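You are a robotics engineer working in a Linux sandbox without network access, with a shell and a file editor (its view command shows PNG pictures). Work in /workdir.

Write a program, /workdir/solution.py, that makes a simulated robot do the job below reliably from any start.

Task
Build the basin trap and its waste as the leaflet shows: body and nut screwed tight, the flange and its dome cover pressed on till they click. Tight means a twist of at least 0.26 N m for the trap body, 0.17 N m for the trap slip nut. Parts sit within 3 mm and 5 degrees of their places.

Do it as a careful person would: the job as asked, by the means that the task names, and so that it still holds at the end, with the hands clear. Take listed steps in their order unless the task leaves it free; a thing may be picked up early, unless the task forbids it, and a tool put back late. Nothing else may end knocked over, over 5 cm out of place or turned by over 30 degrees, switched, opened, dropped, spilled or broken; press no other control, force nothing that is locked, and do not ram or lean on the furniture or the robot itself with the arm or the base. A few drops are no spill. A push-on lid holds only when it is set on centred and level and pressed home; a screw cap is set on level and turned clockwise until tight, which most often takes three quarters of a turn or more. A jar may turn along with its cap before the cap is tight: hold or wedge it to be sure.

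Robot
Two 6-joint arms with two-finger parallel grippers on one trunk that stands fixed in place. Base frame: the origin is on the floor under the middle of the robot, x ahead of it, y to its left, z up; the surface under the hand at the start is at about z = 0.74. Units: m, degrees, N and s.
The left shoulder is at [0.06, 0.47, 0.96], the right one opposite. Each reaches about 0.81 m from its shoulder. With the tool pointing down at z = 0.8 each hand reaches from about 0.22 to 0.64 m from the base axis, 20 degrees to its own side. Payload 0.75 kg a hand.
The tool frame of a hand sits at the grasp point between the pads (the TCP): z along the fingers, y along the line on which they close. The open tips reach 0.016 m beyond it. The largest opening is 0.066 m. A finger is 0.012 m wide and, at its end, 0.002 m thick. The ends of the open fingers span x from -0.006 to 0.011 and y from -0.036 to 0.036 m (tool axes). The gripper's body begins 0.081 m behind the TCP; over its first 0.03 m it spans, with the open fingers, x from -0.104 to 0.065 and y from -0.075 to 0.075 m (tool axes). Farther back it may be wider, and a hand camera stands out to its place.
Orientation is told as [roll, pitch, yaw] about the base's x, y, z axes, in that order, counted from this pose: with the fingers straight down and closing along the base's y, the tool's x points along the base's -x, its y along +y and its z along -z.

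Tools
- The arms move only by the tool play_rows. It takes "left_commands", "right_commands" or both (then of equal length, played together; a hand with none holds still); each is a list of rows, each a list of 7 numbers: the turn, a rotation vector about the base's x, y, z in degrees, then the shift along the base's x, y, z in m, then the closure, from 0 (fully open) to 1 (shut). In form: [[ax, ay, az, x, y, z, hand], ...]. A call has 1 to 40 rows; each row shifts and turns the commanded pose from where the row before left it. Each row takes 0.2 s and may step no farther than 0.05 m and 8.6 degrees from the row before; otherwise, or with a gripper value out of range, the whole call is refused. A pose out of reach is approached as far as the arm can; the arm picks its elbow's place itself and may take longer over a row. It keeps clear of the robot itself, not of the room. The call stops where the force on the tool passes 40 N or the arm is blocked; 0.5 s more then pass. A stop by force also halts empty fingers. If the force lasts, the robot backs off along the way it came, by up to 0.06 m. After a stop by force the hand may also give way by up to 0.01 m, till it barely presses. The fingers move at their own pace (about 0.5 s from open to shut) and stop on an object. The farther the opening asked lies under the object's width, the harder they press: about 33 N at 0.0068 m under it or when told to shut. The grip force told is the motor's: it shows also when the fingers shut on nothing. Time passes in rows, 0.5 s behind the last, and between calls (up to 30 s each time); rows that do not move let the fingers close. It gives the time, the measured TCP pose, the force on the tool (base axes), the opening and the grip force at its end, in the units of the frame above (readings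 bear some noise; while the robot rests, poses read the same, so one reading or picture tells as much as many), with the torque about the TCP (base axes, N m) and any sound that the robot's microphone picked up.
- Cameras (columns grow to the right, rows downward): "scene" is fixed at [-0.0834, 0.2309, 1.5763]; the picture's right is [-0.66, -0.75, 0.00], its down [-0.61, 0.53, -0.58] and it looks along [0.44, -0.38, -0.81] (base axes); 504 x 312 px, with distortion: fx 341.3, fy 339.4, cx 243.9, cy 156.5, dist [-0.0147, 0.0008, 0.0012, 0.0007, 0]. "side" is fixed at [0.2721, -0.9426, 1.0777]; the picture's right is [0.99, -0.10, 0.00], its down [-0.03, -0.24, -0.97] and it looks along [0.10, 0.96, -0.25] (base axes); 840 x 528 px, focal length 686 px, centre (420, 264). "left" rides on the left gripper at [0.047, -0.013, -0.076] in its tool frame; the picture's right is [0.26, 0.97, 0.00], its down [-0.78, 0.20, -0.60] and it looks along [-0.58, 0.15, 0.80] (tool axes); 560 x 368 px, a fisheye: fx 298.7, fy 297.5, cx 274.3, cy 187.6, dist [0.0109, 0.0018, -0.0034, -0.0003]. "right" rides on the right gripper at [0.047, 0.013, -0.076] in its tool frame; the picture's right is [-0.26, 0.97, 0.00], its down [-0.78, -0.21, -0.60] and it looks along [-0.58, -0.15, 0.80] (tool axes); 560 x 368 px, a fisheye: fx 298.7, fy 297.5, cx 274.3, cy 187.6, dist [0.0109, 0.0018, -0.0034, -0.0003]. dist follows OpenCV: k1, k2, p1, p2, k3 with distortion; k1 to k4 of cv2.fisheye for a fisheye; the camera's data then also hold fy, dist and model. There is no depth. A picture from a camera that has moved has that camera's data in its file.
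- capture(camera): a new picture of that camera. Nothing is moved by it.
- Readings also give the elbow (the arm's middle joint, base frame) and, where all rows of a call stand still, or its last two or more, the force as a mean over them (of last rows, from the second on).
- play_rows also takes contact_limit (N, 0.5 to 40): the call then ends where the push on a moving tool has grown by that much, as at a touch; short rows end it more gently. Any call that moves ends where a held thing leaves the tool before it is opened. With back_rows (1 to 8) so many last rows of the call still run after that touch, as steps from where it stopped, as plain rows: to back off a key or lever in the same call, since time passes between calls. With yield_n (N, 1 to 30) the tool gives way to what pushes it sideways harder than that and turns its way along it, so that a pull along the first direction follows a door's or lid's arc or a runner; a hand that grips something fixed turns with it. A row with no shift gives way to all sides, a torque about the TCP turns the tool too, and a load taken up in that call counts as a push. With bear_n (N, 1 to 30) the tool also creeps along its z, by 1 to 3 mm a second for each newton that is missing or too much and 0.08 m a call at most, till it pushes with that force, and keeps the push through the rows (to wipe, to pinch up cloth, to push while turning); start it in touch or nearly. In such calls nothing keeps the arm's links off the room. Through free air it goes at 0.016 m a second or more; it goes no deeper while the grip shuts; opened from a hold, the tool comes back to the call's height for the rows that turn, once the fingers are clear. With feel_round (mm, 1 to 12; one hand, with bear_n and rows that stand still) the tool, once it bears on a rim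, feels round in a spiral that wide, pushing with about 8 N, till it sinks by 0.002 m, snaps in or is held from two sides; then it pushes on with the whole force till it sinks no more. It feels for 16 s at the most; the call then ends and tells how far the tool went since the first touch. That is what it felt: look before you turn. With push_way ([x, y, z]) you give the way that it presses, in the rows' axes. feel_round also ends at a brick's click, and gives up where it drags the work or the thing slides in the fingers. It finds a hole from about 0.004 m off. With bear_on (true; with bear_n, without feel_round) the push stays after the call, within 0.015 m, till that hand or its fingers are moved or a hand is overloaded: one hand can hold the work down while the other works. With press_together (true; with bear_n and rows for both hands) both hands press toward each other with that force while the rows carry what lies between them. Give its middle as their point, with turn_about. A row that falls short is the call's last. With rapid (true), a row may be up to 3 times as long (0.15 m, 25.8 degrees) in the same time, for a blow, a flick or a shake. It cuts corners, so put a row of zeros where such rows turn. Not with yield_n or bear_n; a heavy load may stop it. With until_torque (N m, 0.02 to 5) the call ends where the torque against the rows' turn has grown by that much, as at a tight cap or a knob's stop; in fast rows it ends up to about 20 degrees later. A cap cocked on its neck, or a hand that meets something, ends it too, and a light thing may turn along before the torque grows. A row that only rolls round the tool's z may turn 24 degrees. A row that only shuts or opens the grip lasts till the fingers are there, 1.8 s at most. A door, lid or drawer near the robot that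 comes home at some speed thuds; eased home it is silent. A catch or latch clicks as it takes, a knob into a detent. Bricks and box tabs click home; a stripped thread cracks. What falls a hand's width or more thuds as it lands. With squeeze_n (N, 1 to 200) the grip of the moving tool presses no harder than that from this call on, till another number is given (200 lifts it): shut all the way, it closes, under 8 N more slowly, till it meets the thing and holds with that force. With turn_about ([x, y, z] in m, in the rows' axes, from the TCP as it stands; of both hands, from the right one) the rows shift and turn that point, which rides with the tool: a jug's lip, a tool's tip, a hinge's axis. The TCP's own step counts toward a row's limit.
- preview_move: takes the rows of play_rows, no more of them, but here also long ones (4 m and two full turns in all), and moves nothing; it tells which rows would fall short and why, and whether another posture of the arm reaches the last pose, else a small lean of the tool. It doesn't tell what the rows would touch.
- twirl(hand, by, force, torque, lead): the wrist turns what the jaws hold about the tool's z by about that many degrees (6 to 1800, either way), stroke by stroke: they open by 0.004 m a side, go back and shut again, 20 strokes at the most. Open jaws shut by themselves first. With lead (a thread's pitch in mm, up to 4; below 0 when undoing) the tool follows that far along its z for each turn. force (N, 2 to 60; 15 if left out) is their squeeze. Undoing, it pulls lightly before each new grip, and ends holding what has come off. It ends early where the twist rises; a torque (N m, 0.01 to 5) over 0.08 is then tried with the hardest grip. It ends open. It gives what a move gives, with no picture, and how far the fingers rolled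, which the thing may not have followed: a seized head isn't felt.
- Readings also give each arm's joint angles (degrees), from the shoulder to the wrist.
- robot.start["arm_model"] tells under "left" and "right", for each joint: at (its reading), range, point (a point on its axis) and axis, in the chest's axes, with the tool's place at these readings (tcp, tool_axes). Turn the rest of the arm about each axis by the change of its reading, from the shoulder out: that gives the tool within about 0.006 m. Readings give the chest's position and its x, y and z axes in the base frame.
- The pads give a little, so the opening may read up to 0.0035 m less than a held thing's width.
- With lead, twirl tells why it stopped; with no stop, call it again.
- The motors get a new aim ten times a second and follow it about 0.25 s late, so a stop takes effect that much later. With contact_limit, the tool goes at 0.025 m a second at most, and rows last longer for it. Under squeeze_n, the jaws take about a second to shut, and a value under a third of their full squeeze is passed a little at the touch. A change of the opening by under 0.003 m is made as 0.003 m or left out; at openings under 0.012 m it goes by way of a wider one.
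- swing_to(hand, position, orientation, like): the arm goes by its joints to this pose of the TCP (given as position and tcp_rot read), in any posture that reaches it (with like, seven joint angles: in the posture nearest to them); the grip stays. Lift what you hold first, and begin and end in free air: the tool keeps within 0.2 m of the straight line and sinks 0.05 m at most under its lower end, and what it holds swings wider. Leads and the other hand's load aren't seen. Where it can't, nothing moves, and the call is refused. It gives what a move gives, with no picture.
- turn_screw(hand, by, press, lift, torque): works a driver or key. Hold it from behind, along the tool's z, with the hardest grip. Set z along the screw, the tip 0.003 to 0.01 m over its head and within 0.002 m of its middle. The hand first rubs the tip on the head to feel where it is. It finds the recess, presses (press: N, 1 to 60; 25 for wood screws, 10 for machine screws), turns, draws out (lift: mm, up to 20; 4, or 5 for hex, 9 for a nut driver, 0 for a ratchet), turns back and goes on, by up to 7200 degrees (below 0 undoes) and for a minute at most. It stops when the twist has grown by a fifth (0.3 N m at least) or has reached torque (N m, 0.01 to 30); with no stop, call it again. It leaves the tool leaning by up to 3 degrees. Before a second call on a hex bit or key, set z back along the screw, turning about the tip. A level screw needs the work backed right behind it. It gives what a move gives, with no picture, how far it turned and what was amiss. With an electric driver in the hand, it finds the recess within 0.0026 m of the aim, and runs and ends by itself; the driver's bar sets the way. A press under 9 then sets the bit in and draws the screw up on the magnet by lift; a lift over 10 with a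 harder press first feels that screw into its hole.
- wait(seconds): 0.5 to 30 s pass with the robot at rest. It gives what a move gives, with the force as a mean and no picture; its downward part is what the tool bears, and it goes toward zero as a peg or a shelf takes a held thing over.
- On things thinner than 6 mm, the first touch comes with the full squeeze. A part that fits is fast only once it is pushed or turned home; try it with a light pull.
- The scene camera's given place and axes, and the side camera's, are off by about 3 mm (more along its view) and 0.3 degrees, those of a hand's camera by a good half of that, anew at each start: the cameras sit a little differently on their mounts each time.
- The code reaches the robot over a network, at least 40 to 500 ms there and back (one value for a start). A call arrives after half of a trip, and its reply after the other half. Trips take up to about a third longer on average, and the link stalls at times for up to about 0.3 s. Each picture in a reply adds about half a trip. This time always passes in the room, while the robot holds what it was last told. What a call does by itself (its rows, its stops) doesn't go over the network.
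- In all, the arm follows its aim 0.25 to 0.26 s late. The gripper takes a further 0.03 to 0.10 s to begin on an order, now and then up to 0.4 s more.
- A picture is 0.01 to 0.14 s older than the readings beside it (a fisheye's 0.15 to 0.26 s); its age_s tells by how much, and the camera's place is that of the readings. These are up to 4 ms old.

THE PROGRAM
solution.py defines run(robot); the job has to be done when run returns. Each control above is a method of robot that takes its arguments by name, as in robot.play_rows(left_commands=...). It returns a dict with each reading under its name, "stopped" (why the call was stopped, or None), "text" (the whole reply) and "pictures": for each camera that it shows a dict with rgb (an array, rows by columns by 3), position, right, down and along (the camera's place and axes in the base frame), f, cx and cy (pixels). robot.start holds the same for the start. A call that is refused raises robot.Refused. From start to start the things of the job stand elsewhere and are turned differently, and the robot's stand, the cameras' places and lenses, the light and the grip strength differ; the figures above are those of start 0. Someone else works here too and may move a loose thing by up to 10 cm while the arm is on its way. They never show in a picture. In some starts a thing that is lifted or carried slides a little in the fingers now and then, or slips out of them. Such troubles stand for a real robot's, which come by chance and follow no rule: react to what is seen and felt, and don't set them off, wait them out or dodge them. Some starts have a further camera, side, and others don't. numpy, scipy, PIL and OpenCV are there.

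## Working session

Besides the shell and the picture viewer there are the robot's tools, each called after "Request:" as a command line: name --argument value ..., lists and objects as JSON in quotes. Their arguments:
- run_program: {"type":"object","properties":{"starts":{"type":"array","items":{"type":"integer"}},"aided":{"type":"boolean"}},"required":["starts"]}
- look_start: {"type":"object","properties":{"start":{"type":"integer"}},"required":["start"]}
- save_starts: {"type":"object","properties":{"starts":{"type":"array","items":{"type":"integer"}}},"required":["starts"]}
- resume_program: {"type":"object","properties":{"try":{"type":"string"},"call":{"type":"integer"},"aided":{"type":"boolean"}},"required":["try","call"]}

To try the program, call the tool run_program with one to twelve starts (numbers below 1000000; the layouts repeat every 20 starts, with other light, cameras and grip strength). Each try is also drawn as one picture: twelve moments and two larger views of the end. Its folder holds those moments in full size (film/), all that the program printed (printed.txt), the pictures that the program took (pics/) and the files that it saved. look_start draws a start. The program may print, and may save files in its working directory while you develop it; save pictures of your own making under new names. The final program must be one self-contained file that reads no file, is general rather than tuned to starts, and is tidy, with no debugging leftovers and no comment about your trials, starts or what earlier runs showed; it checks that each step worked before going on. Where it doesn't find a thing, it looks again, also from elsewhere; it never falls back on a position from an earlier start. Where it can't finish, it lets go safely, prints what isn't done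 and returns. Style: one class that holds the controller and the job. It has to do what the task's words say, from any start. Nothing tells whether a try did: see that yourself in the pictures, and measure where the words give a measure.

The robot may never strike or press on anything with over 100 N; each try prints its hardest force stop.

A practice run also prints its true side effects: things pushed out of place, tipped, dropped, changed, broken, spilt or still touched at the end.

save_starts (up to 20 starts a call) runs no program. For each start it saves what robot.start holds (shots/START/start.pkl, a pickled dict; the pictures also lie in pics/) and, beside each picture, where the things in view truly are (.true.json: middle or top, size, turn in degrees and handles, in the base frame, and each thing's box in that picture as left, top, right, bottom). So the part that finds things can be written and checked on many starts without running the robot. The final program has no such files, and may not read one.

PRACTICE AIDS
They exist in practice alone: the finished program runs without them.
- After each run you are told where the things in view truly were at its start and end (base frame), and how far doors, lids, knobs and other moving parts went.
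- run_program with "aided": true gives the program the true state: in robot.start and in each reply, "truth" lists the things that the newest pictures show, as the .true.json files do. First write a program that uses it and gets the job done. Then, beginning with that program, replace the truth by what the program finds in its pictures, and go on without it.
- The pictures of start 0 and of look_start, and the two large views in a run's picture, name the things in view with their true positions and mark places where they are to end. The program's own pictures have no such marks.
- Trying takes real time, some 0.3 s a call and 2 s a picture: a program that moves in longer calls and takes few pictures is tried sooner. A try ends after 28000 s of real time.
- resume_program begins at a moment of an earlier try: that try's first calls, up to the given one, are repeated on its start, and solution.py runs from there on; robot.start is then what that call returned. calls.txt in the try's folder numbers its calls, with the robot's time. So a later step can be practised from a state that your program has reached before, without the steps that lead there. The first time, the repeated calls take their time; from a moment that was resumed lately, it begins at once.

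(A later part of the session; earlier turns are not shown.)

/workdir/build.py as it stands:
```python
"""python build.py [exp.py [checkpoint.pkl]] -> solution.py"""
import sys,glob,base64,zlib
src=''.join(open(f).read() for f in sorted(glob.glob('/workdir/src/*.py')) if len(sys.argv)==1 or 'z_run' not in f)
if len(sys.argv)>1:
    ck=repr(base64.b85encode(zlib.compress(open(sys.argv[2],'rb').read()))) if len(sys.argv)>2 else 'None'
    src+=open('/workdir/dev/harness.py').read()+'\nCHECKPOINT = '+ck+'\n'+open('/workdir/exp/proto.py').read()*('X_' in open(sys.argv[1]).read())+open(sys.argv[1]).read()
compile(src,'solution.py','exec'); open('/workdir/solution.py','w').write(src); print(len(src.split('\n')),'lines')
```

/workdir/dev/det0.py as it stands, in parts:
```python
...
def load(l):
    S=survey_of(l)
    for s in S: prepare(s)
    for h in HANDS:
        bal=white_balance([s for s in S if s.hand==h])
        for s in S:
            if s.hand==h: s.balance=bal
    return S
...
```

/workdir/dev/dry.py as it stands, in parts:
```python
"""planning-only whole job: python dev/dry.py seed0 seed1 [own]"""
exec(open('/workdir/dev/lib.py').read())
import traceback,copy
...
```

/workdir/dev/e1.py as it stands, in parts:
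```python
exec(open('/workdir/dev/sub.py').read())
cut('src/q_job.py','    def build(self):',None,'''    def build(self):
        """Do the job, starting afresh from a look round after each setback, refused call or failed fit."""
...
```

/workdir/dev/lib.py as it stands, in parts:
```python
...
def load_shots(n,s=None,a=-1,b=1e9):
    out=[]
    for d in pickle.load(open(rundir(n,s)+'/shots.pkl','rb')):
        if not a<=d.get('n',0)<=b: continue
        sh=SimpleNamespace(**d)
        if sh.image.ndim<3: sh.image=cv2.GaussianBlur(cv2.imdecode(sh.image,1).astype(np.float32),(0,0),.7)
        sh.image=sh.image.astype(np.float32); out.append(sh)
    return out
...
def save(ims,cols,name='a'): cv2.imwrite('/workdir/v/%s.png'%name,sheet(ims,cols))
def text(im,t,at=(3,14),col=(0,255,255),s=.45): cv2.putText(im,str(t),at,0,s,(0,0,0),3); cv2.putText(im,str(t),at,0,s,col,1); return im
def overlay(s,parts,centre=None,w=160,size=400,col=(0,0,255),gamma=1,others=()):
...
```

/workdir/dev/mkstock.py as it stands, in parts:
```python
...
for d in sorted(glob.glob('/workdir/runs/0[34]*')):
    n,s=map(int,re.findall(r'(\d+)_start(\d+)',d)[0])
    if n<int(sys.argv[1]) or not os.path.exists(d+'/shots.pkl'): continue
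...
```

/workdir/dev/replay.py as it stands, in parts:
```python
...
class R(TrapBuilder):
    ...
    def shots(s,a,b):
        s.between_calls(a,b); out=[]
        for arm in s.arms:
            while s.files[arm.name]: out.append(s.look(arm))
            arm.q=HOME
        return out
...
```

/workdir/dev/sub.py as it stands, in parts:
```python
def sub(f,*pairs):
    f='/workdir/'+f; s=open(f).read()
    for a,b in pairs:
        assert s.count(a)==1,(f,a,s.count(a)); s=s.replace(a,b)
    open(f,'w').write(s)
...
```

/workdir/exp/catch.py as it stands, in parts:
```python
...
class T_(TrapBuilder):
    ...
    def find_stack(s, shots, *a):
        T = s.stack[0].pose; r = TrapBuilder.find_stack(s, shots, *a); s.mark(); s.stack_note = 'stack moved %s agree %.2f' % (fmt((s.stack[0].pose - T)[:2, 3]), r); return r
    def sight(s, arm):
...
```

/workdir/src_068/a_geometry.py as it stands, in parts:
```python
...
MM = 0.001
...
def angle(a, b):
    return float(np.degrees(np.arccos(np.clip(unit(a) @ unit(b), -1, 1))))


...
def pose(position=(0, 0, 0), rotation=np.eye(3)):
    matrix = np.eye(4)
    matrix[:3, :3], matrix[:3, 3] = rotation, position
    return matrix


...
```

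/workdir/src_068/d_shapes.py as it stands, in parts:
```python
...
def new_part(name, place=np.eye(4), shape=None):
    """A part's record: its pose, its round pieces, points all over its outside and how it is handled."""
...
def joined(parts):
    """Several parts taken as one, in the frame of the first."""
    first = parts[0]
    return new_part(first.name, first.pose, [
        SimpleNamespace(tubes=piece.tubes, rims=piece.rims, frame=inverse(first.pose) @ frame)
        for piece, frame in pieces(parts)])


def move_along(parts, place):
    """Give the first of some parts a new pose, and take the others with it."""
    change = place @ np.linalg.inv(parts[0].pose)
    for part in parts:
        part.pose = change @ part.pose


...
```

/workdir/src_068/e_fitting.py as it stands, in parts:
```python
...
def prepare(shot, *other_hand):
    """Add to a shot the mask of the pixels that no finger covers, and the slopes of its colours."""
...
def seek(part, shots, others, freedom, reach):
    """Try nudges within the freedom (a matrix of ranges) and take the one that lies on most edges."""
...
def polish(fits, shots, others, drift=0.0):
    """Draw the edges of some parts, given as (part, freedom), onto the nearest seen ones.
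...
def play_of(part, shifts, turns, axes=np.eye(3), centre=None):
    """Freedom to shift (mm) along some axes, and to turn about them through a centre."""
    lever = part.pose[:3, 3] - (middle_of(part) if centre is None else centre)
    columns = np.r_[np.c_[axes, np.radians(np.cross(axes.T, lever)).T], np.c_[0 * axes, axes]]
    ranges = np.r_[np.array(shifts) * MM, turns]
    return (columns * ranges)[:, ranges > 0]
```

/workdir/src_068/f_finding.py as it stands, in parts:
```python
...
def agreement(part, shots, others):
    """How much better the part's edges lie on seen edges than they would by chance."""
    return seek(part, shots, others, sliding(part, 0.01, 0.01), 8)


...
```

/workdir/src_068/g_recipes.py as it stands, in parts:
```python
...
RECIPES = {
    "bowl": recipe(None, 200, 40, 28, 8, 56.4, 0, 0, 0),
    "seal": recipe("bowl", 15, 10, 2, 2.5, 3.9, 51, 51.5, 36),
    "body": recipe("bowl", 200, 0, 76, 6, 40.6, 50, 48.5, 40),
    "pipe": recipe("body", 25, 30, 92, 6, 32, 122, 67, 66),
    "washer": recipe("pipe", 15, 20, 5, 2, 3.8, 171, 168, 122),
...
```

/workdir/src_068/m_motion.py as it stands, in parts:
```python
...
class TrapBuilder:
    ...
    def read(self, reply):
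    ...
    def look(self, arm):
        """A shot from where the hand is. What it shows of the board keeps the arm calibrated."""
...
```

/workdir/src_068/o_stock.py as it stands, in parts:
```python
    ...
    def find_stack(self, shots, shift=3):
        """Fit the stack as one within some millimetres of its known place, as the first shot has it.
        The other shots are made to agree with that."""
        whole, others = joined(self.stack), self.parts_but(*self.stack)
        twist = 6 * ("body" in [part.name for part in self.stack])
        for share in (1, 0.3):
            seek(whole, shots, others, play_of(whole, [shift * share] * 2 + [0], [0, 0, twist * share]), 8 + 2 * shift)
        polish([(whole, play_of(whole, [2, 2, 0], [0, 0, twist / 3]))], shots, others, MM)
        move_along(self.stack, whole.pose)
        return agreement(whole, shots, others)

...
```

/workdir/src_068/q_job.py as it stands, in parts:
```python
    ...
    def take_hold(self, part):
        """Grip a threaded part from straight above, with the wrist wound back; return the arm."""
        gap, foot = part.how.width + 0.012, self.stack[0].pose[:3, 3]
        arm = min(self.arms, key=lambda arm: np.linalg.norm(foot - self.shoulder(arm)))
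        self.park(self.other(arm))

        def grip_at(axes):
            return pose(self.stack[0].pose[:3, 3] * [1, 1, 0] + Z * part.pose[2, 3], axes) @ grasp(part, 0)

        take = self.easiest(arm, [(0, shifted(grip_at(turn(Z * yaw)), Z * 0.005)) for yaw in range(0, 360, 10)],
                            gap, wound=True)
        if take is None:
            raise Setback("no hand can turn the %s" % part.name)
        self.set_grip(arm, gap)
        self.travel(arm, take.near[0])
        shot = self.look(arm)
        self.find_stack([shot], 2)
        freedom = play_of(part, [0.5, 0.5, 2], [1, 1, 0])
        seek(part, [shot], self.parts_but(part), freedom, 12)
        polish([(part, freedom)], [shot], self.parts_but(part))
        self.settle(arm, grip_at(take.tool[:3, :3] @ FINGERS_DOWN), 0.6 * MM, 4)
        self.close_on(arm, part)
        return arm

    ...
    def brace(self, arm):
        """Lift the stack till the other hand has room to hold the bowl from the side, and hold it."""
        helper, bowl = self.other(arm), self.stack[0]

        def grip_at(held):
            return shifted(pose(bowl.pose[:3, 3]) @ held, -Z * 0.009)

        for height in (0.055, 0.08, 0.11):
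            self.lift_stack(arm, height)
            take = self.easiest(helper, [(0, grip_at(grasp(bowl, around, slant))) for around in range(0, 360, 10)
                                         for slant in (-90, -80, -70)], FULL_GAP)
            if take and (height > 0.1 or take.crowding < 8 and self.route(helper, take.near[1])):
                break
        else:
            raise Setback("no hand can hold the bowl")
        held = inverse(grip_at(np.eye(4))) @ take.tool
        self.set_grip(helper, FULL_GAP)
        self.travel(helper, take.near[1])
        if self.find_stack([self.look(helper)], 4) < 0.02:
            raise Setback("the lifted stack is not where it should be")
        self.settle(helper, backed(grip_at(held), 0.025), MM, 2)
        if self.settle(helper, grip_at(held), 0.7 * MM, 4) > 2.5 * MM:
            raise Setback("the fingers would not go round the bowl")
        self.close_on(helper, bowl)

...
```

```bash
cd /workdir && grep -h "braced" runs/06[0-9]_start*/printed.txt runs/05[0-9]_start*/printed.txt | sed -e 's/.*stack moved/stack moved/' -e 's/ |.*//' | sort | awk '{print}' | tr '\n' ';' | sed 's/stack moved //g' | fold -w 200; echo; grep -B12 -A6 "lifted stack is not" runs/064_start247/printed.txt | grep -v ARRIVE | cut -c1-220
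```

```text
[-0.2, -0.4] agree 0.16 ;[-0.4, -2.4] agree 0.15 ;[-0.4, 0.7] agree 0.17 ;[-0.5, -0.3] agree 0.15 ;[-0.6, 0.3] agree 0.08 ;[-1.1, -0.2] agree 0.15 ;[-2.7, -0.9] agree 0.21 ;[-3.7, -2.6] agree 0.04 ;[0
.0, 0.4] agree 0.19 ;[0.1, -2.6] agree 0.08 ;[0.1, 1.9] agree 0.16 ;[0.3, -1.4] agree 0.20 ;[0.3, 0.4] agree 0.05 ;[0.7, 3.0] agree 0.20 ;[0.8, -2.6] agree 0.12 ;[0.9, -3.5] agree 0.18 ;[1.0, 1.7] agr
ee 0.11 ;[1.0, 3.2] agree 0.11 ;[1.1, -3.4] agree 0.13 ;
[319 770s] closed gap 39.3
[319 770s] regrip body at [-105.8, -67.1, 44.0] tilt 0.1 stack moved [0.0, -1.4] agree 0.18  | true mid [-118.0, -64.0, 85.0] tilt 0 z [44.0, 127.0]
[326 790s] stroke right q5 -160..155 18:0.06/0.5/z129.4 18:0.07/0.2/z129.2 18:0.00/0.1/z128.9 18:-0.02/0.1/z128.4 18:0.02/0.4/z127.8 18:0.00/0.3/z127.4 18:0.10/0.3/z126.9
checkpoint hold329 call 329
[337 813s]   settled [0.3, 0.8, 1.2] in 4
[339 816s] closed gap 40.1
[339 816s] regrip body at [-104.6, -67.1, 41.2] tilt 0.4 stack moved [1.7, -0.4] agree 0.18  | true mid [-116.0, -76.0, 83.0] tilt 0 z [42.0, 124.0]
[340 819s] lifted bowl at [-103.8, -67.7, 51.1] tilt 0.0 gap 40.1
[341 820s] NOT AMPLE left None [-18.6, 354.1, 404.4] [-77.3, -45.6, 86.4]
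[343 827s] tighten right 0 run 0.00 
[343 827s] SETBACK the lifted stack is not where it should be ['build_in', 'build_in', 'screw', 'tighten', 'tighten', 'brace', 'brace']
Setback: the lifted stack is not where it should be
checkpoint work1 call 343
[347 832s] NOT AMPLE left None [-44.9, -23.3, 116.1] [-18.3, 353.5, 403.6]
[358 860s]   lowered: left [-1.6, -0.3, -0.4] in 6 push 3.0 F [0.7, -0.7, -0.5]
```

```bash
cd /workdir && cat > /tmp/t3.py <<'E'
exec(open('/workdir/dev/lib.py').read())
import re,os
ims=[]
for d in sorted(glob.glob('/workdir/runs/064_start*')):
    run,st=re.search(r'(\d+)_start(\d+)',d).groups()
    txt=open(d+'/printed.txt').read()
    raw=pickle.load(open(d+'/shots.pkl','rb')); ns=[x.get('n',0) for x in raw]
    for m in re.finditer(r'\[(\d+) \d+s\] lifted bowl at \[([^\]]*)\]',txt):
        n=int(m.group(1)); later=[k for k in ns if n<k<n+8]
        if not later: continue
        x=dict(raw[ns.index(min(later))]); sh=SimpleNamespace(**x)
        if sh.image.ndim<3: sh.image=cv2.GaussianBlur(cv2.imdecode(sh.image,1).astype(np.float32),(0,0),.7)
        sh.image=sh.image.astype(np.float32)
        if not hasattr(sh,'free'): prepare(sh)
        at=np.array(eval(m.group(2)))*1e-3
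        names=[k for k in RECIPES if k in sh.drawn and abs(np.linalg.norm(sh.drawn[k][:2,3]-sh.drawn['bowl'][:2,3]))<.006 and sh.drawn[k][2,3]>.03]
        if 'bowl' not in names: continue
        parts=[new_part(k,sh.drawn[k].copy()) for k in names]
        if abs(parts[0].pose[2,3]-at[2])>.002: continue
        move_along(parts,pose(at,parts[0].pose[:3,:3])); T0=[p.pose.copy() for p in parts]
        out=[]
        for shifts,turns in (([4,4,0],[0,0,6]),([6,6,0],[0,0,6]),([5,5,4],[0,0,6]),([5,5,3],[3,3,0])):
            for p,T in zip(parts,T0): p.pose=T.copy()
            whole=joined(parts)
            for share in (1,.3): seek(whole,[sh],[],play_of(whole,np.array(shifts)*share,np.array(turns)*share),18)
            polish([(whole,play_of(whole,np.minimum(shifts,2),np.minimum(turns,2)))],[sh],[],MM)
            move_along(parts,whole.pose)
            out.append('%.2f %s t%.1f'%(agreement(whole,[sh],[]),((whole.pose-T0[0])[:3,3]*1e3).round(1),angle(whole.pose[:3,2],Z)))
            if st=='247' and n<345 or len(ims)<8 and len(ims)>=4 or (len(ims)<4): ims.append(text(overlay(sh,parts,w=260,size=400),out[-1]))
        print(st,n,len(names),' | '.join(out),flush=True)
save(ims,4)
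E
OMP_NUM_THREADS=1 python /tmp/t3.py
```

```text
236 331 3 0.07 [-0.6  0.4  0. ] t0.0 | 0.12 [1.7 6.1 0. ] t0.0 | 0.17 [-0.1  2.2  2.4] t0.0 | 0.17 [-0.5  2.3  2.5] t0.8
236 703 7 0.15 [-1.1 -0.1  0. ] t0.0 | 0.15 [-1.1 -0.1  0. ] t0.0 | 0.17 [-1.   1.2 -0.9] t0.0 | 0.18 [-1.3 -1.1  0.5] t1.2
242 353 3 0.12 [ 0.8 -2.5  0. ] t0.0 | 0.12 [ 0.8 -2.5  0. ] t0.0 | 0.14 [ 0.2 -1.5  0.9] t0.0 | 0.17 [-1.3 -0.1  1.8] t1.6
242 733 7 0.20 [ 0.1 -1.4  0. ] t0.0 | 0.18 [ 0.3 -1.5  0. ] t0.0 | 0.18 [-0.2 -0.8  0.6] t0.0 | 0.21 [-0.6  0.5  1.3] t0.8
243 308 3 0.09 [ 0.6 -2.8  0. ] t0.0 | 0.08 [ 0.3 -2.6  0. ] t0.0 | 0.13 [ 0.4 -0.4  0.8] t0.0 | 0.17 [-1.5 -1.3  0.9] t1.6
243 834 7 0.13 [ 1.3 -3.3  0. ] t0.0 | 0.13 [ 1.5 -3.5  0. ] t0.0 | 0.14 [ 0.9 -2.6  0.6] t0.0 | 0.15 [ 1.9 -3.1  0.2] t1.2
245 371 3 0.14 [-0.5 -2.4  0. ] t0.0 | 0.15 [-0.5 -2.3  0. ] t0.0 | 0.13 [-1.9  0.1  1.7] t0.0 | 0.16 [-2.7  0.   1.9] t1.4
245 753 7 0.15 [ 0.9 -3.5  0. ] t0.0 | 0.15 [ 0.9 -3.5  0. ] t0.0 | 0.15 [ 0.6 -2.5  0.6] t0.0 | 0.19 [-1.9 -0.4  2.3] t1.7
246 405 3 0.19 [0.  0.4 0. ] t0.0 | 0.19 [0.  0.4 0. ] t0.0 | 0.20 [ 0.3 -0.3 -0.6] t0.0 | 0.20 [-0.2  0.1 -0.3] t1.0
246 793 7 0.15 [-0.5 -0.3  0. ] t0.0 | 0.15 [-0.5 -0.4  0. ] t0.0 | 0.18 [-0.5 -1.7 -1.2] t0.0 | 0.18 [-0.3 -3.2 -2. ] t0.5
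247 340 3 0.04 [-4.  -5.5  0. ] t0.0 | 0.05 [-6.8 -4.7  0. ] t0.0 | 0.20 [-0.4 -0.5  1.8] t0.0 | 0.21 [-0.8 -1.   2.1] t0.8
247 416 3 0.11 [1.  1.7 0. ] t0.0 | 0.11 [1.1 2.  0. ] t0.0 | 0.13 [0.6 0.5 0.8] t0.0 | 0.12 [-1.8 -3.   3.5] t1.7
247 796 7 0.15 [-0.2 -0.3  0. ] t0.0 | 0.16 [-0.2 -0.2  0. ] t0.0 | 0.18 [ 0.4  0.8 -0.8] t0.0 | 0.19 [-0.6 -0.9  0.3] t1.2
256 374 3 0.17 [0.4 2.2 0. ] t0.0 | 0.16 [0.2 2.  0. ] t0.0 | 0.16 [ 0.2  2.1 -0. ] t0.0 | 0.19 [-0.4  1.2  0.4] t0.7
256 785 7 0.16 [-0.4  0.7  0. ] t0.0 | 0.16 [-0.4  0.6  0. ] t0.0 | 0.17 [-0.2  1.3 -0.7] t0.0 | 0.17 [ 0.   0.4 -0.2] t0.5
272 370 3 0.05 [-3.6 -2.3  0. ] t0.0 | 0.07 [3.7 5.6 0. ] t0.0 | 0.19 [-1.4  1.1  1.8] t0.0 | 0.20 [-1.4  0.6  2. ] t0.8
272 803 7 0.21 [-2.6 -0.9  0. ] t0.0 | 0.21 [-2.6 -0.9  0. ] t0.0 | 0.21 [-2.5 -0.7 -0.2] t0.0 | 0.23 [-2.9 -0.9  0. ] t0.4
```

```bash
cd /workdir && cat > /tmp/e.py <<'E'
exec(open('/workdir/dev/sub.py').read())
sub('src/o_stock.py',
('''        twist = 6 * ("body" in [part.name for part in self.stack])
        for share in (1, 0.3):
            seek(whole, shots, others, play_of(whole, [shift * share] * 2 + [0], [0, 0, twist * share]), 8 + 2 * shift)
        polish([(whole, play_of(whole, [2, 2, 0], [0, 0, twist / 3]))], shots, others, MM)
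''','''        rise, twist = 4 * bool(self.lifter), 6 * ("body" in [part.name for part in self.stack])
        for share in (1, 0.3):
            seek(whole, shots, others, share * play_of(whole, [shift, shift, rise], [0, 0, twist]), 8 + 2 * shift)
        polish([(whole, play_of(whole, [2, 2, rise / 2], [0, 0, twist / 3]))], shots, others, MM)
'''))
sub('src/q_job.py',
('self.find_stack([shot], 2)','self.find_stack([shot], 5)'),
('self.find_stack([self.look(helper)], 4) < 0.02','self.find_stack([self.look(helper)], 5) < 0.02'))
E
python /tmp/e.py && grep -n "lifter" src/*.py && python build.py && python dev/lint.py; grep -n "def move_along" -A10 src/*.py; grep -n "def joined" -A10 src/*.py
```

```text
src/m_motion.py:29:        self.leaflet = self.site = self.step = self.lifter = None
src/o_stock.py:147:        rise, twist = 4 * bool(self.lifter), 6 * ("body" in [part.name for part in self.stack])
src/q_job.py:213:        self.lifter, before = arm, self.tool(arm)
src/q_job.py:219:        arm, self.lifter, place = self.lifter, None, self.stack[0].pose
src/q_job.py:336:        if arm is self.lifter:
src/q_job.py:353:            return bool(arm.held) or arm is self.lifter, -self.clearance(arm, arm.q)
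2173 lines
unused def run
unused def __init__
undefined set()
unknown self. set()
long []
src/d_shapes.py:125:def move_along(parts, place):
src/d_shapes.py-126-    """Give the first of some parts a new pose, and take the others with it."""
src/d_shapes.py-127-    change = place @ np.linalg.inv(parts[0].pose)
src/d_shapes.py-128-    for part in parts:
src/d_shapes.py-129-        part.pose = change @ part.pose
src/d_shapes.py-130-
src/d_shapes.py-131-
src/d_shapes.py-132-def middle_of(part):
src/d_shapes.py-133-    return carry(part.pose, Z * part.height / 2)
src/d_shapes.py-134-
src/d_shapes.py-135-
src/d_shapes.py:117:def joined(parts):
src/d_shapes.py-118-    """Several parts taken as one, in the frame of the first."""
src/d_shapes.py-119-    first = parts[0]
src/d_shapes.py-120-    return new_part(first.name, first.pose, [
src/d_shapes.py-121-        SimpleNamespace(tubes=piece.tubes, rims=piece.rims, frame=inverse(first.pose) @ frame)
src/d_shapes.py-122-        for piece, frame in pieces(parts)])
src/d_shapes.py-123-
src/d_shapes.py-124-
src/d_shapes.py-125-def move_along(parts, place):
src/d_shapes.py-126-    """Give the first of some parts a new pose, and take the others with it."""
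src/d_shapes.py-127-    change = place @ np.linalg.inv(parts[0].pose)
```

```bash
cd /workdir && rm -rf src_070 && cp -r src src_070 && python build.py exp/job.py
```

```text
2481 lines
```

Request:
run_program --starts '[260,261,262,263,264,265,266,267]' --aided true

```text
start 260: the program ran to its end; ended at 2220 s after 1029 calls; force stops 0; side effects: none; picture: runs/070_start260/film.png
truly, at the start (base frame, m): trap bowl middle [0.298, -0.126, 0.773], turned -74.0 degrees; large trap seal middle [0.319, 0.054, 0.757], turned -91.0 degrees; trap inlet pipe middle [0.5, -0.082, 0.8], turned 155.0 degrees; trap cone washer middle [0.386, 0.153, 0.758], turned -91.0 degrees; trap slip ring middle [0.306, 0.155, 0.756], turned -91.0 degrees; hair catcher basket middle [0.533, 0.115, 0.767], turned -171.0 degrees; trap body middle [0.484, -0.222, 0.789], turned -91.0 degrees; trap slip nut middle [0.294, -0.03, 0.76], turned -161.0 degrees; basin waste flange middle [0.452, -0.327, 0.771], turned -118.0 degrees; waste dome cover middle [0.359, -0.381, 0.747], turned -157.0 degrees; teal work board middle [0.392, -0.072, 0.753], turned -91.0 degrees; basin trap leaflet middle [0.686, -0.196, 0.873], turned -87.0 degrees
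truly, at the end (base frame, m): trap bowl middle [0.284, -0.014, 0.773], turned -128.0 degrees; large trap seal middle [0.284, -0.014, 0.786], turned -71.0 degrees; trap inlet pipe middle [0.284, -0.014, 0.866], turned 143.0 degrees; trap cone washer middle [0.284, -0.014, 0.873], turned -90.0 degrees; trap slip ring middle [0.284, -0.015, 0.878], turned -127.0 degrees; hair catcher basket middle [0.284, -0.013, 0.944], turned 161.0 degrees; trap body middle [0.287, -0.001, 0.829], turned 75.0 degrees; trap slip nut middle [0.284, -0.014, 0.872], turned 77.0 degrees; basin waste flange middle [0.284, -0.014, 0.926], turned -76.0 degrees; waste dome cover middle [0.284, -0.013, 0.962], turned -111.0 degrees
truly, parts that move: heated towel rail switch slides from 0 (shut) to 13 (open) mm: 0 at the start, 0 to 0 on the way, 0 at the end
 3.5, 1.5]
   [1024] SOUND ['heard: snap']
[1024 2208s]   lowered: left [-0.1, -0.7, 4.6] in 4 push 9.0 F [-1.4, -0.9, 7.8]
[1028 2219s] ARRIVE right None 23 [-1.4, -1.3, 1.8] [-0.2, -0.5, 0.1, -0.0, -0.1, -0.4] rows 122 slack [0.0, -0.3, -0.5, -0.0, -0.0, 0.2] [1.12, 0.45] q [10.0, -15.0, 90.0, -0.0, 90.0, -0.0]
[1029 2220s] finished ['bowl', 'seal', 'body', 'pipe', 'washer', 'ring', 'nut', 'flange', 'basket', 'dome']
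                                                                                                                                                                                                                                                                                                                                                                                                                                                                                                                                                                                                                                                                                                                                                                                                                                                                                                                                                                                                                                                                                                                                                                                                                                                                                                                                                                                                                                                                                                                                                                                                                                                                                                                                                                                                                                                                                                                                                                                                                                                                                
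[1029 2220s] finished 10 setbacks 0
cpu 83.3 MB 444 calls 1030 pictures 160

start 261: the program ran to its end; ended at 2131 s after 1070 calls; force stops 0; side effects: none; picture: runs/070_start261/film.png
truly, at the start (base frame, m): trap bowl middle [0.326, 0.047, 0.773], turned -19.0 degrees; large trap seal middle [0.369, 0.146, 0.757], turned -90.0 degrees; trap inlet pipe middle [0.567, 0.005, 0.8], turned -14.0 degrees; trap cone washer middle [0.434, 0.235, 0.758], turned -90.0 degrees; trap slip ring middle [0.354, 0.235, 0.756], turned -90.0 degrees; hair catcher basket middle [0.501, 0.216, 0.767], turned 50.0 degrees; trap body middle [0.491, -0.09, 0.776], turned -16.0 degrees; trap slip nut middle [0.348, -0.146, 0.76], turned 142.0 degrees; basin waste flange middle [0.477, -0.297, 0.764], turned -13.0 degrees; waste dome cover middle [0.333, -0.277, 0.752], turned -24.0 degrees; teal work board middle [0.444, 0.01, 0.753], turned -90.0 degrees
truly, at the end (base frame, m): trap bowl middle [0.337, 0.016, 0.773], turned -50.0 degrees; large trap seal middle [0.338, 0.016, 0.786], turned 176.0 degrees; trap inlet pipe middle [0.337, 0.016, 0.866], turned -43.0 degrees; trap cone washer middle [0.337, 0.016, 0.873], turned -103.0 degrees; trap slip ring middle [0.337, 0.016, 0.878], turned -164.0 degrees; hair catcher basket middle [0.338, 0.016, 0.944], turned 15.0 degrees; trap body middle [0.326, 0.024, 0.829], turned 144.0 degrees; trap slip nut middle [0.337, 0.016, 0.872], turned 146.0 degrees; basin waste flange middle [0.337, 0.016, 0.926], turned 45.0 degrees; waste dome cover middle [0.338, 0.016, 0.962], turned 123.0 degrees
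.5, -3.9, 1.7]
   [1065] SOUND ['heard: snap']
[1065 2120s]   lowered: left [-1.1, 0.0, 6.1] in 6 push 12.0 F [0.9, -0.4, 14.1]
[1069 2130s] ARRIVE left None 22 [-1.7, -0.6, 0.7] [0.2, -0.4, 0.2, -0.0, -0.1, 0.1] rows 218 slack [0.0, -0.8, -0.3, -0.1, -0.2, 0.0] [1.17, 0.38] q [10.0, -15.0, 90.0, -0.0, 90.0, 0.0]
[1070 2131s] finished ['bowl', 'seal', 'body', 'pipe', 'washer', 'ring', 'nut', 'flange', 'basket', 'dome']
                                                                                                                                                                                                                                                                                                                                                                                                                                                                                                                                                                                                                                                                                                                                                                                                                                                                                                                                                                                                                                                                                                                                                                                                                                                                                                                                                                                                                                                                                                                                                                                                                                                                                                                                                                                                                                                                                                                                                                                                                                                         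                       
[1070 2131s] finished 10 setbacks 1
cpu 92.3 MB 444 calls 1071 pictures 178

start 262: the program ran to its end; ended at 2055 s after 1019 calls; force stops 0; side effects: none; picture: runs/070_start262/film.png
truly, at the start (base frame, m): trap bowl middle [0.387, -0.065, 0.773], turned 29.0 degrees; large trap seal middle [0.294, 0.142, 0.757], turned -88.0 degrees; trap inlet pipe middle [0.499, 0.223, 0.8], turned 30.0 degrees; trap cone washer middle [0.356, 0.234, 0.758], turned -88.0 degrees; trap slip ring middle [0.276, 0.231, 0.756], turned -88.0 degrees; hair catcher basket middle [0.494, 0.125, 0.767], turned 174.0 degrees; trap body middle [0.502, -0.054, 0.774], turned 43.0 degrees; trap slip nut middle [0.382, -0.149, 0.76], turned -57.0 degrees; basin waste flange middle [0.352, -0.343, 0.763], turned 147.0 degrees; waste dome cover middle [0.402, -0.235, 0.755], turned -107.0 degrees; teal work board middle [0.374, 0.009, 0.753], turned -88.0 degrees; basin trap leaflet middle [0.707, -0.002, 0.873], turned -82.0 degrees
truly, at the end (base frame, m): trap bowl middle [0.296, 0.019, 0.773], turned 22.0 degrees; large trap seal middle [0.296, 0.019, 0.786], turned 42.0 degrees; trap inlet pipe middle [0.297, 0.019, 0.866], turned -14.0 degrees; trap cone washer middle [0.296, 0.018, 0.873], turned -136.0 degrees; trap slip ring middle [0.297, 0.018, 0.878], turned 140.0 degrees; hair catcher basket middle [0.298, 0.019, 0.944], turned -170.0 degrees; trap body middle [0.297, 0.005, 0.829], turned -86.0 degrees; trap slip nut middle [0.296, 0.019, 0.872], turned -48.0 degrees; basin waste flange middle [0.297, 0.019, 0.926], turned -107.0 degrees; waste dome cover middle [0.298, 0.019, 0.962], turned -39.0 degrees
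truly, parts that move: heated towel rail switch slides from 0 (shut) to 13 (open) mm: 0 at the start, 0 to 0 on the way, 0 at the end
 [2.3, -7.0, 6.1]
   [1014] SOUND ['heard: snap']
[1014 2043s]   lowered: left [-0.2, 0.8, 5.4] in 4 push 9.0 F [0.4, -2.5, 9.6]
[1018 2054s] ARRIVE left None 24 [-0.1, 0.1, 1.9] [-0.1, -0.0, -0.3, 0.1, 0.2, -0.3] rows 243 slack [0.1, -1.1, -0.3, -0.1, 0.1, 0.2] [1.14, 0.38] q [10.0, -15.0, 90.0, 0.0, 90.0, -0.0]
[1019 2054s] finished ['bowl', 'seal', 'body', 'pipe', 'washer', 'ring', 'nut', 'flange', 'basket', 'dome']
                                                                                                                                                                                                                                                                                                                                                                                                                                                                                                                                                                                                                                                                                                                                                                                                                                                                                                                                                                                                                                                                                                                                                                                                                                                                                                                                                                                                                                                                                                                                                                                                                                                                                                                                                                                                                                                                                                                  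                                                                                                                                                              
[1019 2054s] finished 10 setbacks 0
cpu 80.9 MB 444 calls 1020 pictures 164

start 263: the program ran to its end; ended at 1950 s after 1031 calls; force stops 0; side effects: none; picture: runs/070_start263/film.png
truly, at the start (base frame, m): trap bowl middle [0.341, 0.045, 0.773], turned -42.0 degrees; large trap seal middle [0.369, 0.146, 0.757], turned -90.0 degrees; trap inlet pipe middle [0.591, 0.234, 0.8], turned -78.0 degrees; trap cone washer middle [0.434, 0.235, 0.758], turned -90.0 degrees; trap slip ring middle [0.354, 0.235, 0.756], turned -90.0 degrees; hair catcher basket middle [0.541, 0.073, 0.767], turned -92.0 degrees; trap body middle [0.498, -0.111, 0.776], turned -23.0 degrees; trap slip nut middle [0.316, -0.092, 0.76], turned -13.0 degrees; basin waste flange middle [0.395, -0.176, 0.771], turned 36.0 degrees; waste dome cover middle [0.369, -0.266, 0.753], turned -75.0 degrees; teal work board middle [0.444, 0.01, 0.753], turned -90.0 degrees; basin trap leaflet middle [0.719, -0.032, 0.873], turned -90.0 degrees
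truly, at the end (base frame, m): trap bowl middle [0.332, 0.034, 0.773], turned -69.0 degrees; large trap seal middle [0.331, 0.033, 0.786], turned 178.0 degrees; trap inlet pipe middle [0.332, 0.033, 0.866], turned -125.0 degrees; trap cone washer middle [0.332, 0.033, 0.873], turned -122.0 degrees; trap slip ring middle [0.332, 0.033, 0.878], turned -159.0 degrees; hair catcher basket middle [0.333, 0.033, 0.944], turned -105.0 degrees; trap body middle [0.343, 0.04, 0.829], turned 27.0 degrees; trap slip nut middle [0.332, 0.034, 0.872], turned -4.0 degrees; basin waste flange middle [0.332, 0.033, 0.926], turned 90.0 degrees; waste dome cover middle [0.333, 0.033, 0.962], turned 72.0 degrees
F [2.4, -2.3, 5.3]
   [1026] SOUND ['heard: snap']
[1026 1939s]   lowered: left [-0.9, 1.6, 6.8] in 4 push 9.0 F [0.4, -1.0, 12.2]
[1030 1949s] ARRIVE left None 20 [-1.9, -0.6, 0.7] [0.1, -0.5, 0.4, 0.1, -0.2, 0.3] rows 216 slack [0.1, -0.6, -0.2, -0.1, -0.3, 0.1] [1.1, 0.42] q [10.0, -15.0, 90.0, 0.0, 90.0, 0.0]
[1031 1950s] finished ['bowl', 'seal', 'body', 'pipe', 'washer', 'ring', 'nut', 'flange', 'basket', 'dome']
                                                                                                                                                                                                                                                                                                                                                                                                                                                                                                                                                                                                                                                                                                                                                                                                                                                                                                                                                                                                                                                                                                                                                                                                                                                                                                                      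                                                                                                                                                                                                                                                                                                                                                                                                                                                                                                                                                                                                                                                                                                                                                          
[1031 1950s] finished 10 setbacks 0
cpu 77.5 MB 443 calls 1032 pictures 162

start 264: the program ran to its end; ended at 1994 s after 1023 calls; force stops 0; side effects: none; picture: runs/070_start264/film.png
truly, at the start (base frame, m): trap bowl middle [0.435, -0.005, 0.773], turned 169.0 degrees; large trap seal middle [0.375, 0.194, 0.757], turned -91.0 degrees; trap inlet pipe middle [0.526, 0.186, 0.8], turned -90.0 degrees; trap cone washer middle [0.441, 0.294, 0.758], turned -91.0 degrees; trap slip ring middle [0.361, 0.295, 0.756], turned -91.0 degrees; hair catcher basket middle [0.586, 0.221, 0.767], turned 56.0 degrees; trap body middle [0.542, -0.08, 0.789], turned -91.0 degrees; trap slip nut middle [0.358, 0.027, 0.76], turned -11.0 degrees; basin waste flange middle [0.459, -0.237, 0.764], turned -168.0 degrees; waste dome cover middle [0.349, -0.185, 0.755], turned 176.0 degrees; teal work board middle [0.448, 0.069, 0.753], turned -91.0 degrees
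truly, at the end (base frame, m): trap bowl middle [0.336, -0.042, 0.773], turned -17.0 degrees; large trap seal middle [0.336, -0.041, 0.786], turned 8.0 degrees; trap inlet pipe middle [0.336, -0.042, 0.866], turned 80.0 degrees; trap cone washer middle [0.336, -0.042, 0.873], turned 81.0 degrees; trap slip ring middle [0.336, -0.042, 0.878], turned -100.0 degrees; hair catcher basket middle [0.336, -0.041, 0.944], turned 21.0 degrees; trap body middle [0.33, -0.053, 0.829], turned -118.0 degrees; trap slip nut middle [0.336, -0.042, 0.872], turned 177.0 degrees; basin waste flange middle [0.336, -0.042, 0.926], turned 103.0 degrees; waste dome cover middle [0.336, -0.041, 0.962], turned 135.0 degrees
-1.1, -0.4, 0.4]
   [1018] SOUND ['heard: snap']
[1018 1984s]   lowered: left [0.6, -0.3, 5.9] in 6 push 15.0 F [1.9, 1.0, 14.9]
[1022 1993s] ARRIVE right None 19 [-0.1, 0.2, 2.5] [-0.0, -0.1, -0.3, 0.1, 0.1, 0.1] rows 128 slack [-0.0, -1.0, -0.2, 0.1, -0.2, 0.0] [1.22, 0.46] q [10.0, -15.0, 90.0, 0.0, 90.0, 0.0]
[1023 1994s] finished ['bowl', 'seal', 'body', 'pipe', 'washer', 'ring', 'nut', 'flange', 'basket', 'dome']
                                                                                                                                                                                                                                                                                                                                                                                                                                                                                                                                                                                                                                                                                                                                                                                                                                                                                                                                                                                                                                                                                                                                                                                                                                                                                                               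                                                                                                                                                                                                                                                                                                                                                                                                                                                                                                                                                                                                                                                                                                                                                                 
[1023 1994s] finished 10 setbacks 1
cpu 93.5 MB 444 calls 1024 pictures 185

start 265: the program ran to its end; ended at 3024 s after 1327 calls; force stops 0; side effects: none; picture: runs/070_start265/film.png
truly, at the start (base frame, m): trap bowl middle [0.337, 0.111, 0.773], turned -30.0 degrees; large trap seal middle [0.32, 0.211, 0.757], turned -91.0 degrees; trap inlet pipe middle [0.542, 0.125, 0.8], turned 81.0 degrees; trap cone washer middle [0.387, 0.311, 0.758], turned -91.0 degrees; trap slip ring middle [0.307, 0.312, 0.756], turned -91.0 degrees; hair catcher basket middle [0.458, 0.16, 0.767], turned 24.0 degrees; trap body middle [0.485, -0.065, 0.789], turned -91.0 degrees; trap slip nut middle [0.388, -0.009, 0.76], turned 89.0 degrees; basin waste flange middle [0.416, -0.221, 0.764], turned 44.0 degrees; waste dome cover middle [0.405, -0.111, 0.755], turned 176.0 degrees; teal work board middle [0.393, 0.085, 0.753], turned -91.0 degrees; basin trap leaflet middle [0.694, 0.023, 0.873], turned -90.0 degrees
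truly, at the end (base frame, m): trap bowl middle [0.285, 0.005, 0.773], turned -44.0 degrees; large trap seal middle [0.285, 0.005, 0.786], turned -180.0 degrees; trap inlet pipe middle [0.285, 0.004, 0.866], turned 34.0 degrees; trap cone washer middle [0.285, 0.004, 0.873], turned -150.0 degrees; trap slip ring middle [0.285, 0.004, 0.878], turned -179.0 degrees; hair catcher basket middle [0.286, 0.005, 0.944], turned -10.0 degrees; trap body middle [0.293, 0.015, 0.829], turned 54.0 degrees; trap slip nut middle [0.285, 0.005, 0.872], turned 121.0 degrees; basin waste flange middle [0.285, 0.004, 0.926], turned 149.0 degrees; waste dome cover middle [0.286, 0.005, 0.962], turned -176.0 degrees
truly, parts that move: heated towel rail switch slides from 0 (shut) to 13 (open) mm: 0 at the start, 0 to 0 on the way, 0 at the end
, -0.8, 0.7]
   [1322] SOUND ['heard: snap']
[1322 3013s]   lowered: left [0.2, -0.8, 5.6] in 4 push 9.0 F [1.2, -1.9, 12.0]
[1326 3023s] ARRIVE left None 21 [-0.0, -1.3, 1.0] [0.4, -0.0, -0.1, -0.2, -0.0, 0.1] rows 219 slack [-0.3, -1.3, -0.1, 0.1, -0.2, -0.1] [1.11, 0.42] q [10.0, -15.0, 90.0, -0.0, 90.0, 0.0]
[1327 3024s] finished ['bowl', 'seal', 'body', 'pipe', 'washer', 'ring', 'nut', 'flange', 'basket', 'dome']
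                                                                                                                                                                                                                                                                                                                                                                                                                                                                                                                                                                                                                                                                                                                                                                                                                                                                                                                                                                                                                                                                                                                                                                                                                                                                                                                                                                                                                                                                                                                                                                                                                                                                                                                                                                                                                                                                                                                                                                                                                                                                                
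[1327 3024s] finished 10 setbacks 4
cpu 149.5 MB 443 calls 1328 pictures 239

start 266: the program ran to its end; ended at 2026 s after 1014 calls; force stops 0; side effects: none; picture: runs/070_start266/film.png
truly, at the start (base frame, m): trap bowl middle [0.378, -0.153, 0.773], turned 179.0 degrees; large trap seal middle [0.397, 0.094, 0.757], turned -88.0 degrees; trap inlet pipe middle [0.558, 0.22, 0.8], turned -107.0 degrees; trap cone washer middle [0.459, 0.185, 0.758], turned -88.0 degrees; trap slip ring middle [0.379, 0.183, 0.756], turned -88.0 degrees; hair catcher basket middle [0.619, 0.158, 0.767], turned 38.0 degrees; trap body middle [0.55, -0.101, 0.774], turned 39.0 degrees; trap slip nut middle [0.354, -0.074, 0.76], turned -60.0 degrees; basin waste flange middle [0.507, -0.211, 0.771], turned 133.0 degrees; waste dome cover middle [0.403, -0.284, 0.755], turned -173.0 degrees; teal work board middle [0.476, -0.039, 0.753], turned -88.0 degrees
truly, at the end (base frame, m): trap bowl middle [0.358, 0.029, 0.773], turned 80.0 degrees; large trap seal middle [0.358, 0.03, 0.786], turned 100.0 degrees; trap inlet pipe middle [0.357, 0.029, 0.866], turned 46.0 degrees; trap cone washer middle [0.357, 0.029, 0.873], turned 107.0 degrees; trap slip ring middle [0.358, 0.029, 0.878], turned 104.0 degrees; hair catcher basket middle [0.358, 0.03, 0.944], turned 9.0 degrees; trap body middle [0.345, 0.033, 0.829], turned 165.0 degrees; trap slip nut middle [0.358, 0.029, 0.872], turned 137.0 degrees; basin waste flange middle [0.357, 0.029, 0.926], turned 159.0 degrees; waste dome cover middle [0.358, 0.03, 0.962], turned 169.0 degrees
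0.8, 1.2, 2.5]
   [1009] SOUND ['heard: snap']
[1009 2015s]   lowered: left [0.5, -0.3, 6.0] in 3 push 6.0 F [0.4, -0.2, 5.8]
[1013 2025s] ARRIVE left None 22 [-1.2, 0.9, 1.9] [-0.1, -0.3, -0.1, -0.1, 0.2, -0.1] rows 201 slack [0.1, -0.4, -0.3, -0.1, -0.3, 0.1] [1.21, 0.39] q [10.0, -15.0, 90.0, -0.0, 90.0, -0.0]
[1014 2026s] finished ['bowl', 'seal', 'body', 'pipe', 'washer', 'ring', 'nut', 'flange', 'basket', 'dome']
                                                                                                                                                                                                                                                                                                                                                                                                                                                                                                                                                                                                                                                                                                                                                                                                                                                                                                                                                                                                                                                                                                                                                                                                                                                                                                                                                                                                                                                                                                                                                                                                                                                                                                                                                                                                                                                                                                                                                                                                                                                         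                       
[1014 2026s] finished 10 setbacks 1
cpu 88.5 MB 444 calls 1015 pictures 179

start 267: the program ran to its end; ended at 2023 s after 1119 calls; force stops 0; side effects: none; picture: runs/070_start267/film.png
truly, at the start (base frame, m): trap bowl middle [0.29, 0.069, 0.773], turned 32.0 degrees; large trap seal middle [0.319, 0.184, 0.757], turned -90.0 degrees; trap inlet pipe middle [0.506, 0.128, 0.8], turned -112.0 degrees; trap cone washer middle [0.384, 0.285, 0.758], turned -90.0 degrees; trap slip ring middle [0.304, 0.285, 0.756], turned -90.0 degrees; hair catcher basket middle [0.54, 0.249, 0.767], turned 57.0 degrees; trap body middle [0.489, -0.088, 0.789], turned -90.0 degrees; trap slip nut middle [0.347, -0.02, 0.76], turned -12.0 degrees; basin waste flange middle [0.286, -0.255, 0.763], turned 76.0 degrees; waste dome cover middle [0.345, -0.127, 0.755], turned 76.0 degrees; teal work board middle [0.394, 0.06, 0.753], turned -90.0 degrees; basin trap leaflet middle [0.688, -0.001, 0.873], turned -85.0 degrees
truly, at the end (base frame, m): trap bowl middle [0.285, -0.003, 0.773], turned 28.0 degrees; large trap seal middle [0.285, -0.003, 0.786], turned -178.0 degrees; trap inlet pipe middle [0.286, -0.003, 0.866], turned -172.0 degrees; trap cone washer middle [0.286, -0.003, 0.873], turned -176.0 degrees; trap slip ring middle [0.286, -0.003, 0.878], turned 161.0 degrees; hair catcher basket middle [0.286, -0.002, 0.944], turned 21.0 degrees; trap body middle [0.295, 0.006, 0.829], turned 43.0 degrees; trap slip nut middle [0.285, -0.003, 0.872], turned -68.0 degrees; basin waste flange middle [0.286, -0.003, 0.926], turned 95.0 degrees; waste dome cover middle [0.286, -0.002, 0.962], turned 86.0 degrees
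truly, parts that move: heated towel rail switch slides from 0 (shut) to 13 (open) mm: 0 at the start, 0 to 0 on the way, 0 at the end
0.8, -0.1, 0.3]
   [1114] SOUND ['heard: snap']
[1114 2013s]   lowered: left [-0.9, -1.0, 5.9] in 4 push 9.0 F [-0.5, -0.3, 9.4]
[1118 2022s] ARRIVE right None 21 [-2.3, 0.8, 0.6] [0.3, -0.5, 0.4, -0.1, -0.1, 0.1] rows 138 slack [-0.1, -0.5, -0.5, 0.0, -0.1, 0.0] [1.0, 0.34] q [10.0, -15.0, 90.0, -0.0, 90.0, 0.0]
[1119 2023s] finished ['bowl', 'seal', 'body', 'pipe', 'washer', 'ring', 'nut', 'flange', 'basket', 'dome']
                                                                                                                                                                                                                                                                                                                                                                                                                                                                                                                                                                                                                                                                                                                                                                                                                                                                                                                                                                                                                                                                                                                                                                                                                                                                                                                                                                                                                                                                                                                                                                                                                                                                                                                                                                                                                                                                                                                  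                                                                                                                                                              
[1119 2023s] finished 10 setbacks 0
cpu 84.8 MB 444 calls 1120 pictures 169
```

```bash
cd /workdir; for s in 260 261 262 263 264 265 266 267; do echo "== $s"; grep -E "SETBACK|ERROR|STRAYED|CAUGHT|SOUND|braced|tighten " runs/070_start$s/printed.txt | sed -E 's/(tighten [a-z]+ [0-9]+ run [-0-9.]+).*( [^ ]+ [^ ]+ [^ ]+)$/\1 ...\2/; s/(braced [a-z]+).*(stack moved.*agree [0-9.]+).*/\1 \2/' | cut -c1-200; done
```

```text
== 260
[331 835s] braced left stack moved [-0.4, -1.3] agree 0.19
[427 958s] tighten right 77 run 0.05 ... -7:0.39/0.7* -7:0.45/1.3 -7:0.40/1.1*
[715 1626s] braced left stack moved [0.1, 0.3] agree 0.21
[840 1786s] tighten right 96 run 0.08 ... -2:0.32/1.8 -1:0.34/1.9 -1:0.30/1.7*
   [912] SOUND ['heard: snap']
   [1024] SOUND ['heard: snap']
== 261
[60 186s] SETBACK the bowl is not where it was ['carry_on', 'build_in', 'build_in', 'place_bowl', 'stand_on_site', 'fetch', 'pick']
[388 915s] braced right stack moved [1.3, -2.6] agree 0.20
[486 1019s] tighten left 83 run 0.07 ... 3:0.39/1.7 3:0.45/2.0 2:0.42/1.8*
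[776 1626s] braced right stack moved [-0.2, -1.4] agree 0.19
[875 1731s] tighten left 84 run 0.06 ... 13:0.07/0.7 12:0.36/1.9 12:0.33/1.6*
   [949] SOUND ['heard: snap']
   [1065] SOUND ['heard: snap']
== 262
[354 825s] braced right stack moved [-0.3, -2.2] agree 0.20
[444 926s] tighten left 78 run 0.06 ... 5:0.37/2.6 4:0.51/2.8 4:0.44/2.6*
[720 1520s] braced right stack moved [-1.1, -0.8] agree 0.18
[832 1650s] tighten left 89 run 0.07 ... 10:0.30/1.2* 10:0.33/1.4 9:0.30/0.9*
   [898] SOUND ['heard: snap']
   [1014] SOUND ['heard: snap']
== 263
[341 742s] braced right stack moved [-0.2, -0.3] agree 0.15
[443 849s] tighten left 85 run 0.07 ... -4:0.38/1.6 -4:0.44/1.7 -5:0.40/1.5*
[724 1421s] braced right stack moved [-0.4, -1.0] agree 0.22
[826 1526s] tighten left 83 run 0.06 ... 12:0.29/0.9* 12:0.37/1.0 12:0.32/0.7*
   [901] SOUND ['heard: snap']
   [1026] SOUND ['heard: snap']
== 264
[244 524s] SETBACK the body is not where it was ['work', 'carry_on', 'build_in', 'build_in', 'mount', 'fetch', 'pick']
[413 892s] braced left stack moved [0.2, 3.0] agree 0.17
[512 985s] tighten right 83 run 0.07 ... -2:0.41/1.4 -1:0.46/1.6 -1:0.44/1.4*
[803 1572s] braced left stack moved [-0.3, -1.2] agree 0.13
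[824 1609s] tighten right 2 run 0.43 -162:0.45/2.0 -162:0.41/1.8*
   [902] SOUND ['heard: snap']
   [1018] SOUND ['heard: snap']
== 265
[340 823s] tighten left 0 run 0.00 
[340 823s] SETBACK the arm was stopped: stopped in row 6 (left hand): the held thing left the tool; the commanded pose is now the measured one ['tighten', 'tighten', 'brace', 'brace', 'lift_stack', 'l
[388 953s] STRAYED None
[431 1088s] braced right stack moved [0.1, -1.0] agree 0.16
[524 1201s] tighten left 79 run 0.07 ... 3:0.19/1.1 2:0.46/1.9 1:0.40/1.6*
   [689] SOUND ['heard: thud']
[689 1585s] SETBACK the arm was stopped: stopped in row 12 (left hand): the held thing left the tool; the commanded pose is now the measured one ['carry_on', 'build_in', 'build_in', 'mount', 'bring', 
[887 2056s] tighten left 0 run 0.00 
[887 2056s] SETBACK the arm was stopped: stopped in row 8 (left hand): the held thing left the tool; the commanded pose is now the measured one ['tighten', 'tighten', 'brace', 'brace', 'lift_stack', '
[972 2307s] braced right stack moved [1.3, -1.5] agree 0.22
[1075 2431s] tighten left 84 run 0.06 ... 8:0.32/1.4 7:0.39/1.6 7:0.32/1.4*
   [1163] SOUND ['heard: snap']
[1174 2655s] SETBACK the basket has been moved ['work', 'carry_on', 'build_in', 'build_in', 'mount', 'fetch', 'pick']
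   [1322] SOUND ['heard: snap']
== 266
[267 587s] CAUGHT? True  | true mid [-113.0, 72.0, 26.0] tilt 2 z [0.0, 52.0]
[346 757s] braced right stack moved [0.0, -0.1] agree 0.20
[412 824s] tighten left 50 run 0.06 ... 73:0.39/1.6* 73:0.44/2.2 73:0.40/1.9*
[758 1504s] braced right stack moved [0.6, -2.5] agree 0.18
[778 1540s] tighten left 3 run 0.30 ... 159:0.22/1.3 158:0.33/1.6 158:0.30/1.4*
   [853] SOUND ['heard: snap']
[909 1798s] SETBACK the dome is not where it was ['work', 'carry_on', 'build_in', 'build_in', 'mount', 'fetch', 'pick']
   [1009] SOUND ['heard: snap']
== 267
[386 808s] braced left stack moved [-0.5, -0.3] agree 0.19
[475 896s] tighten right 69 run 0.07 ... -33:0.39/1.8* -33:0.48/2.0 -32:0.42/1.7*
[779 1489s] braced left stack moved [-0.6, 2.7] agree 0.19
[905 1610s] tighten right 104 run 0.07 ... 19:0.30/1.0 20:0.37/1.0 20:0.32/0.8*
   [989] SOUND ['heard: snap']
   [1114] SOUND ['heard: snap']
```

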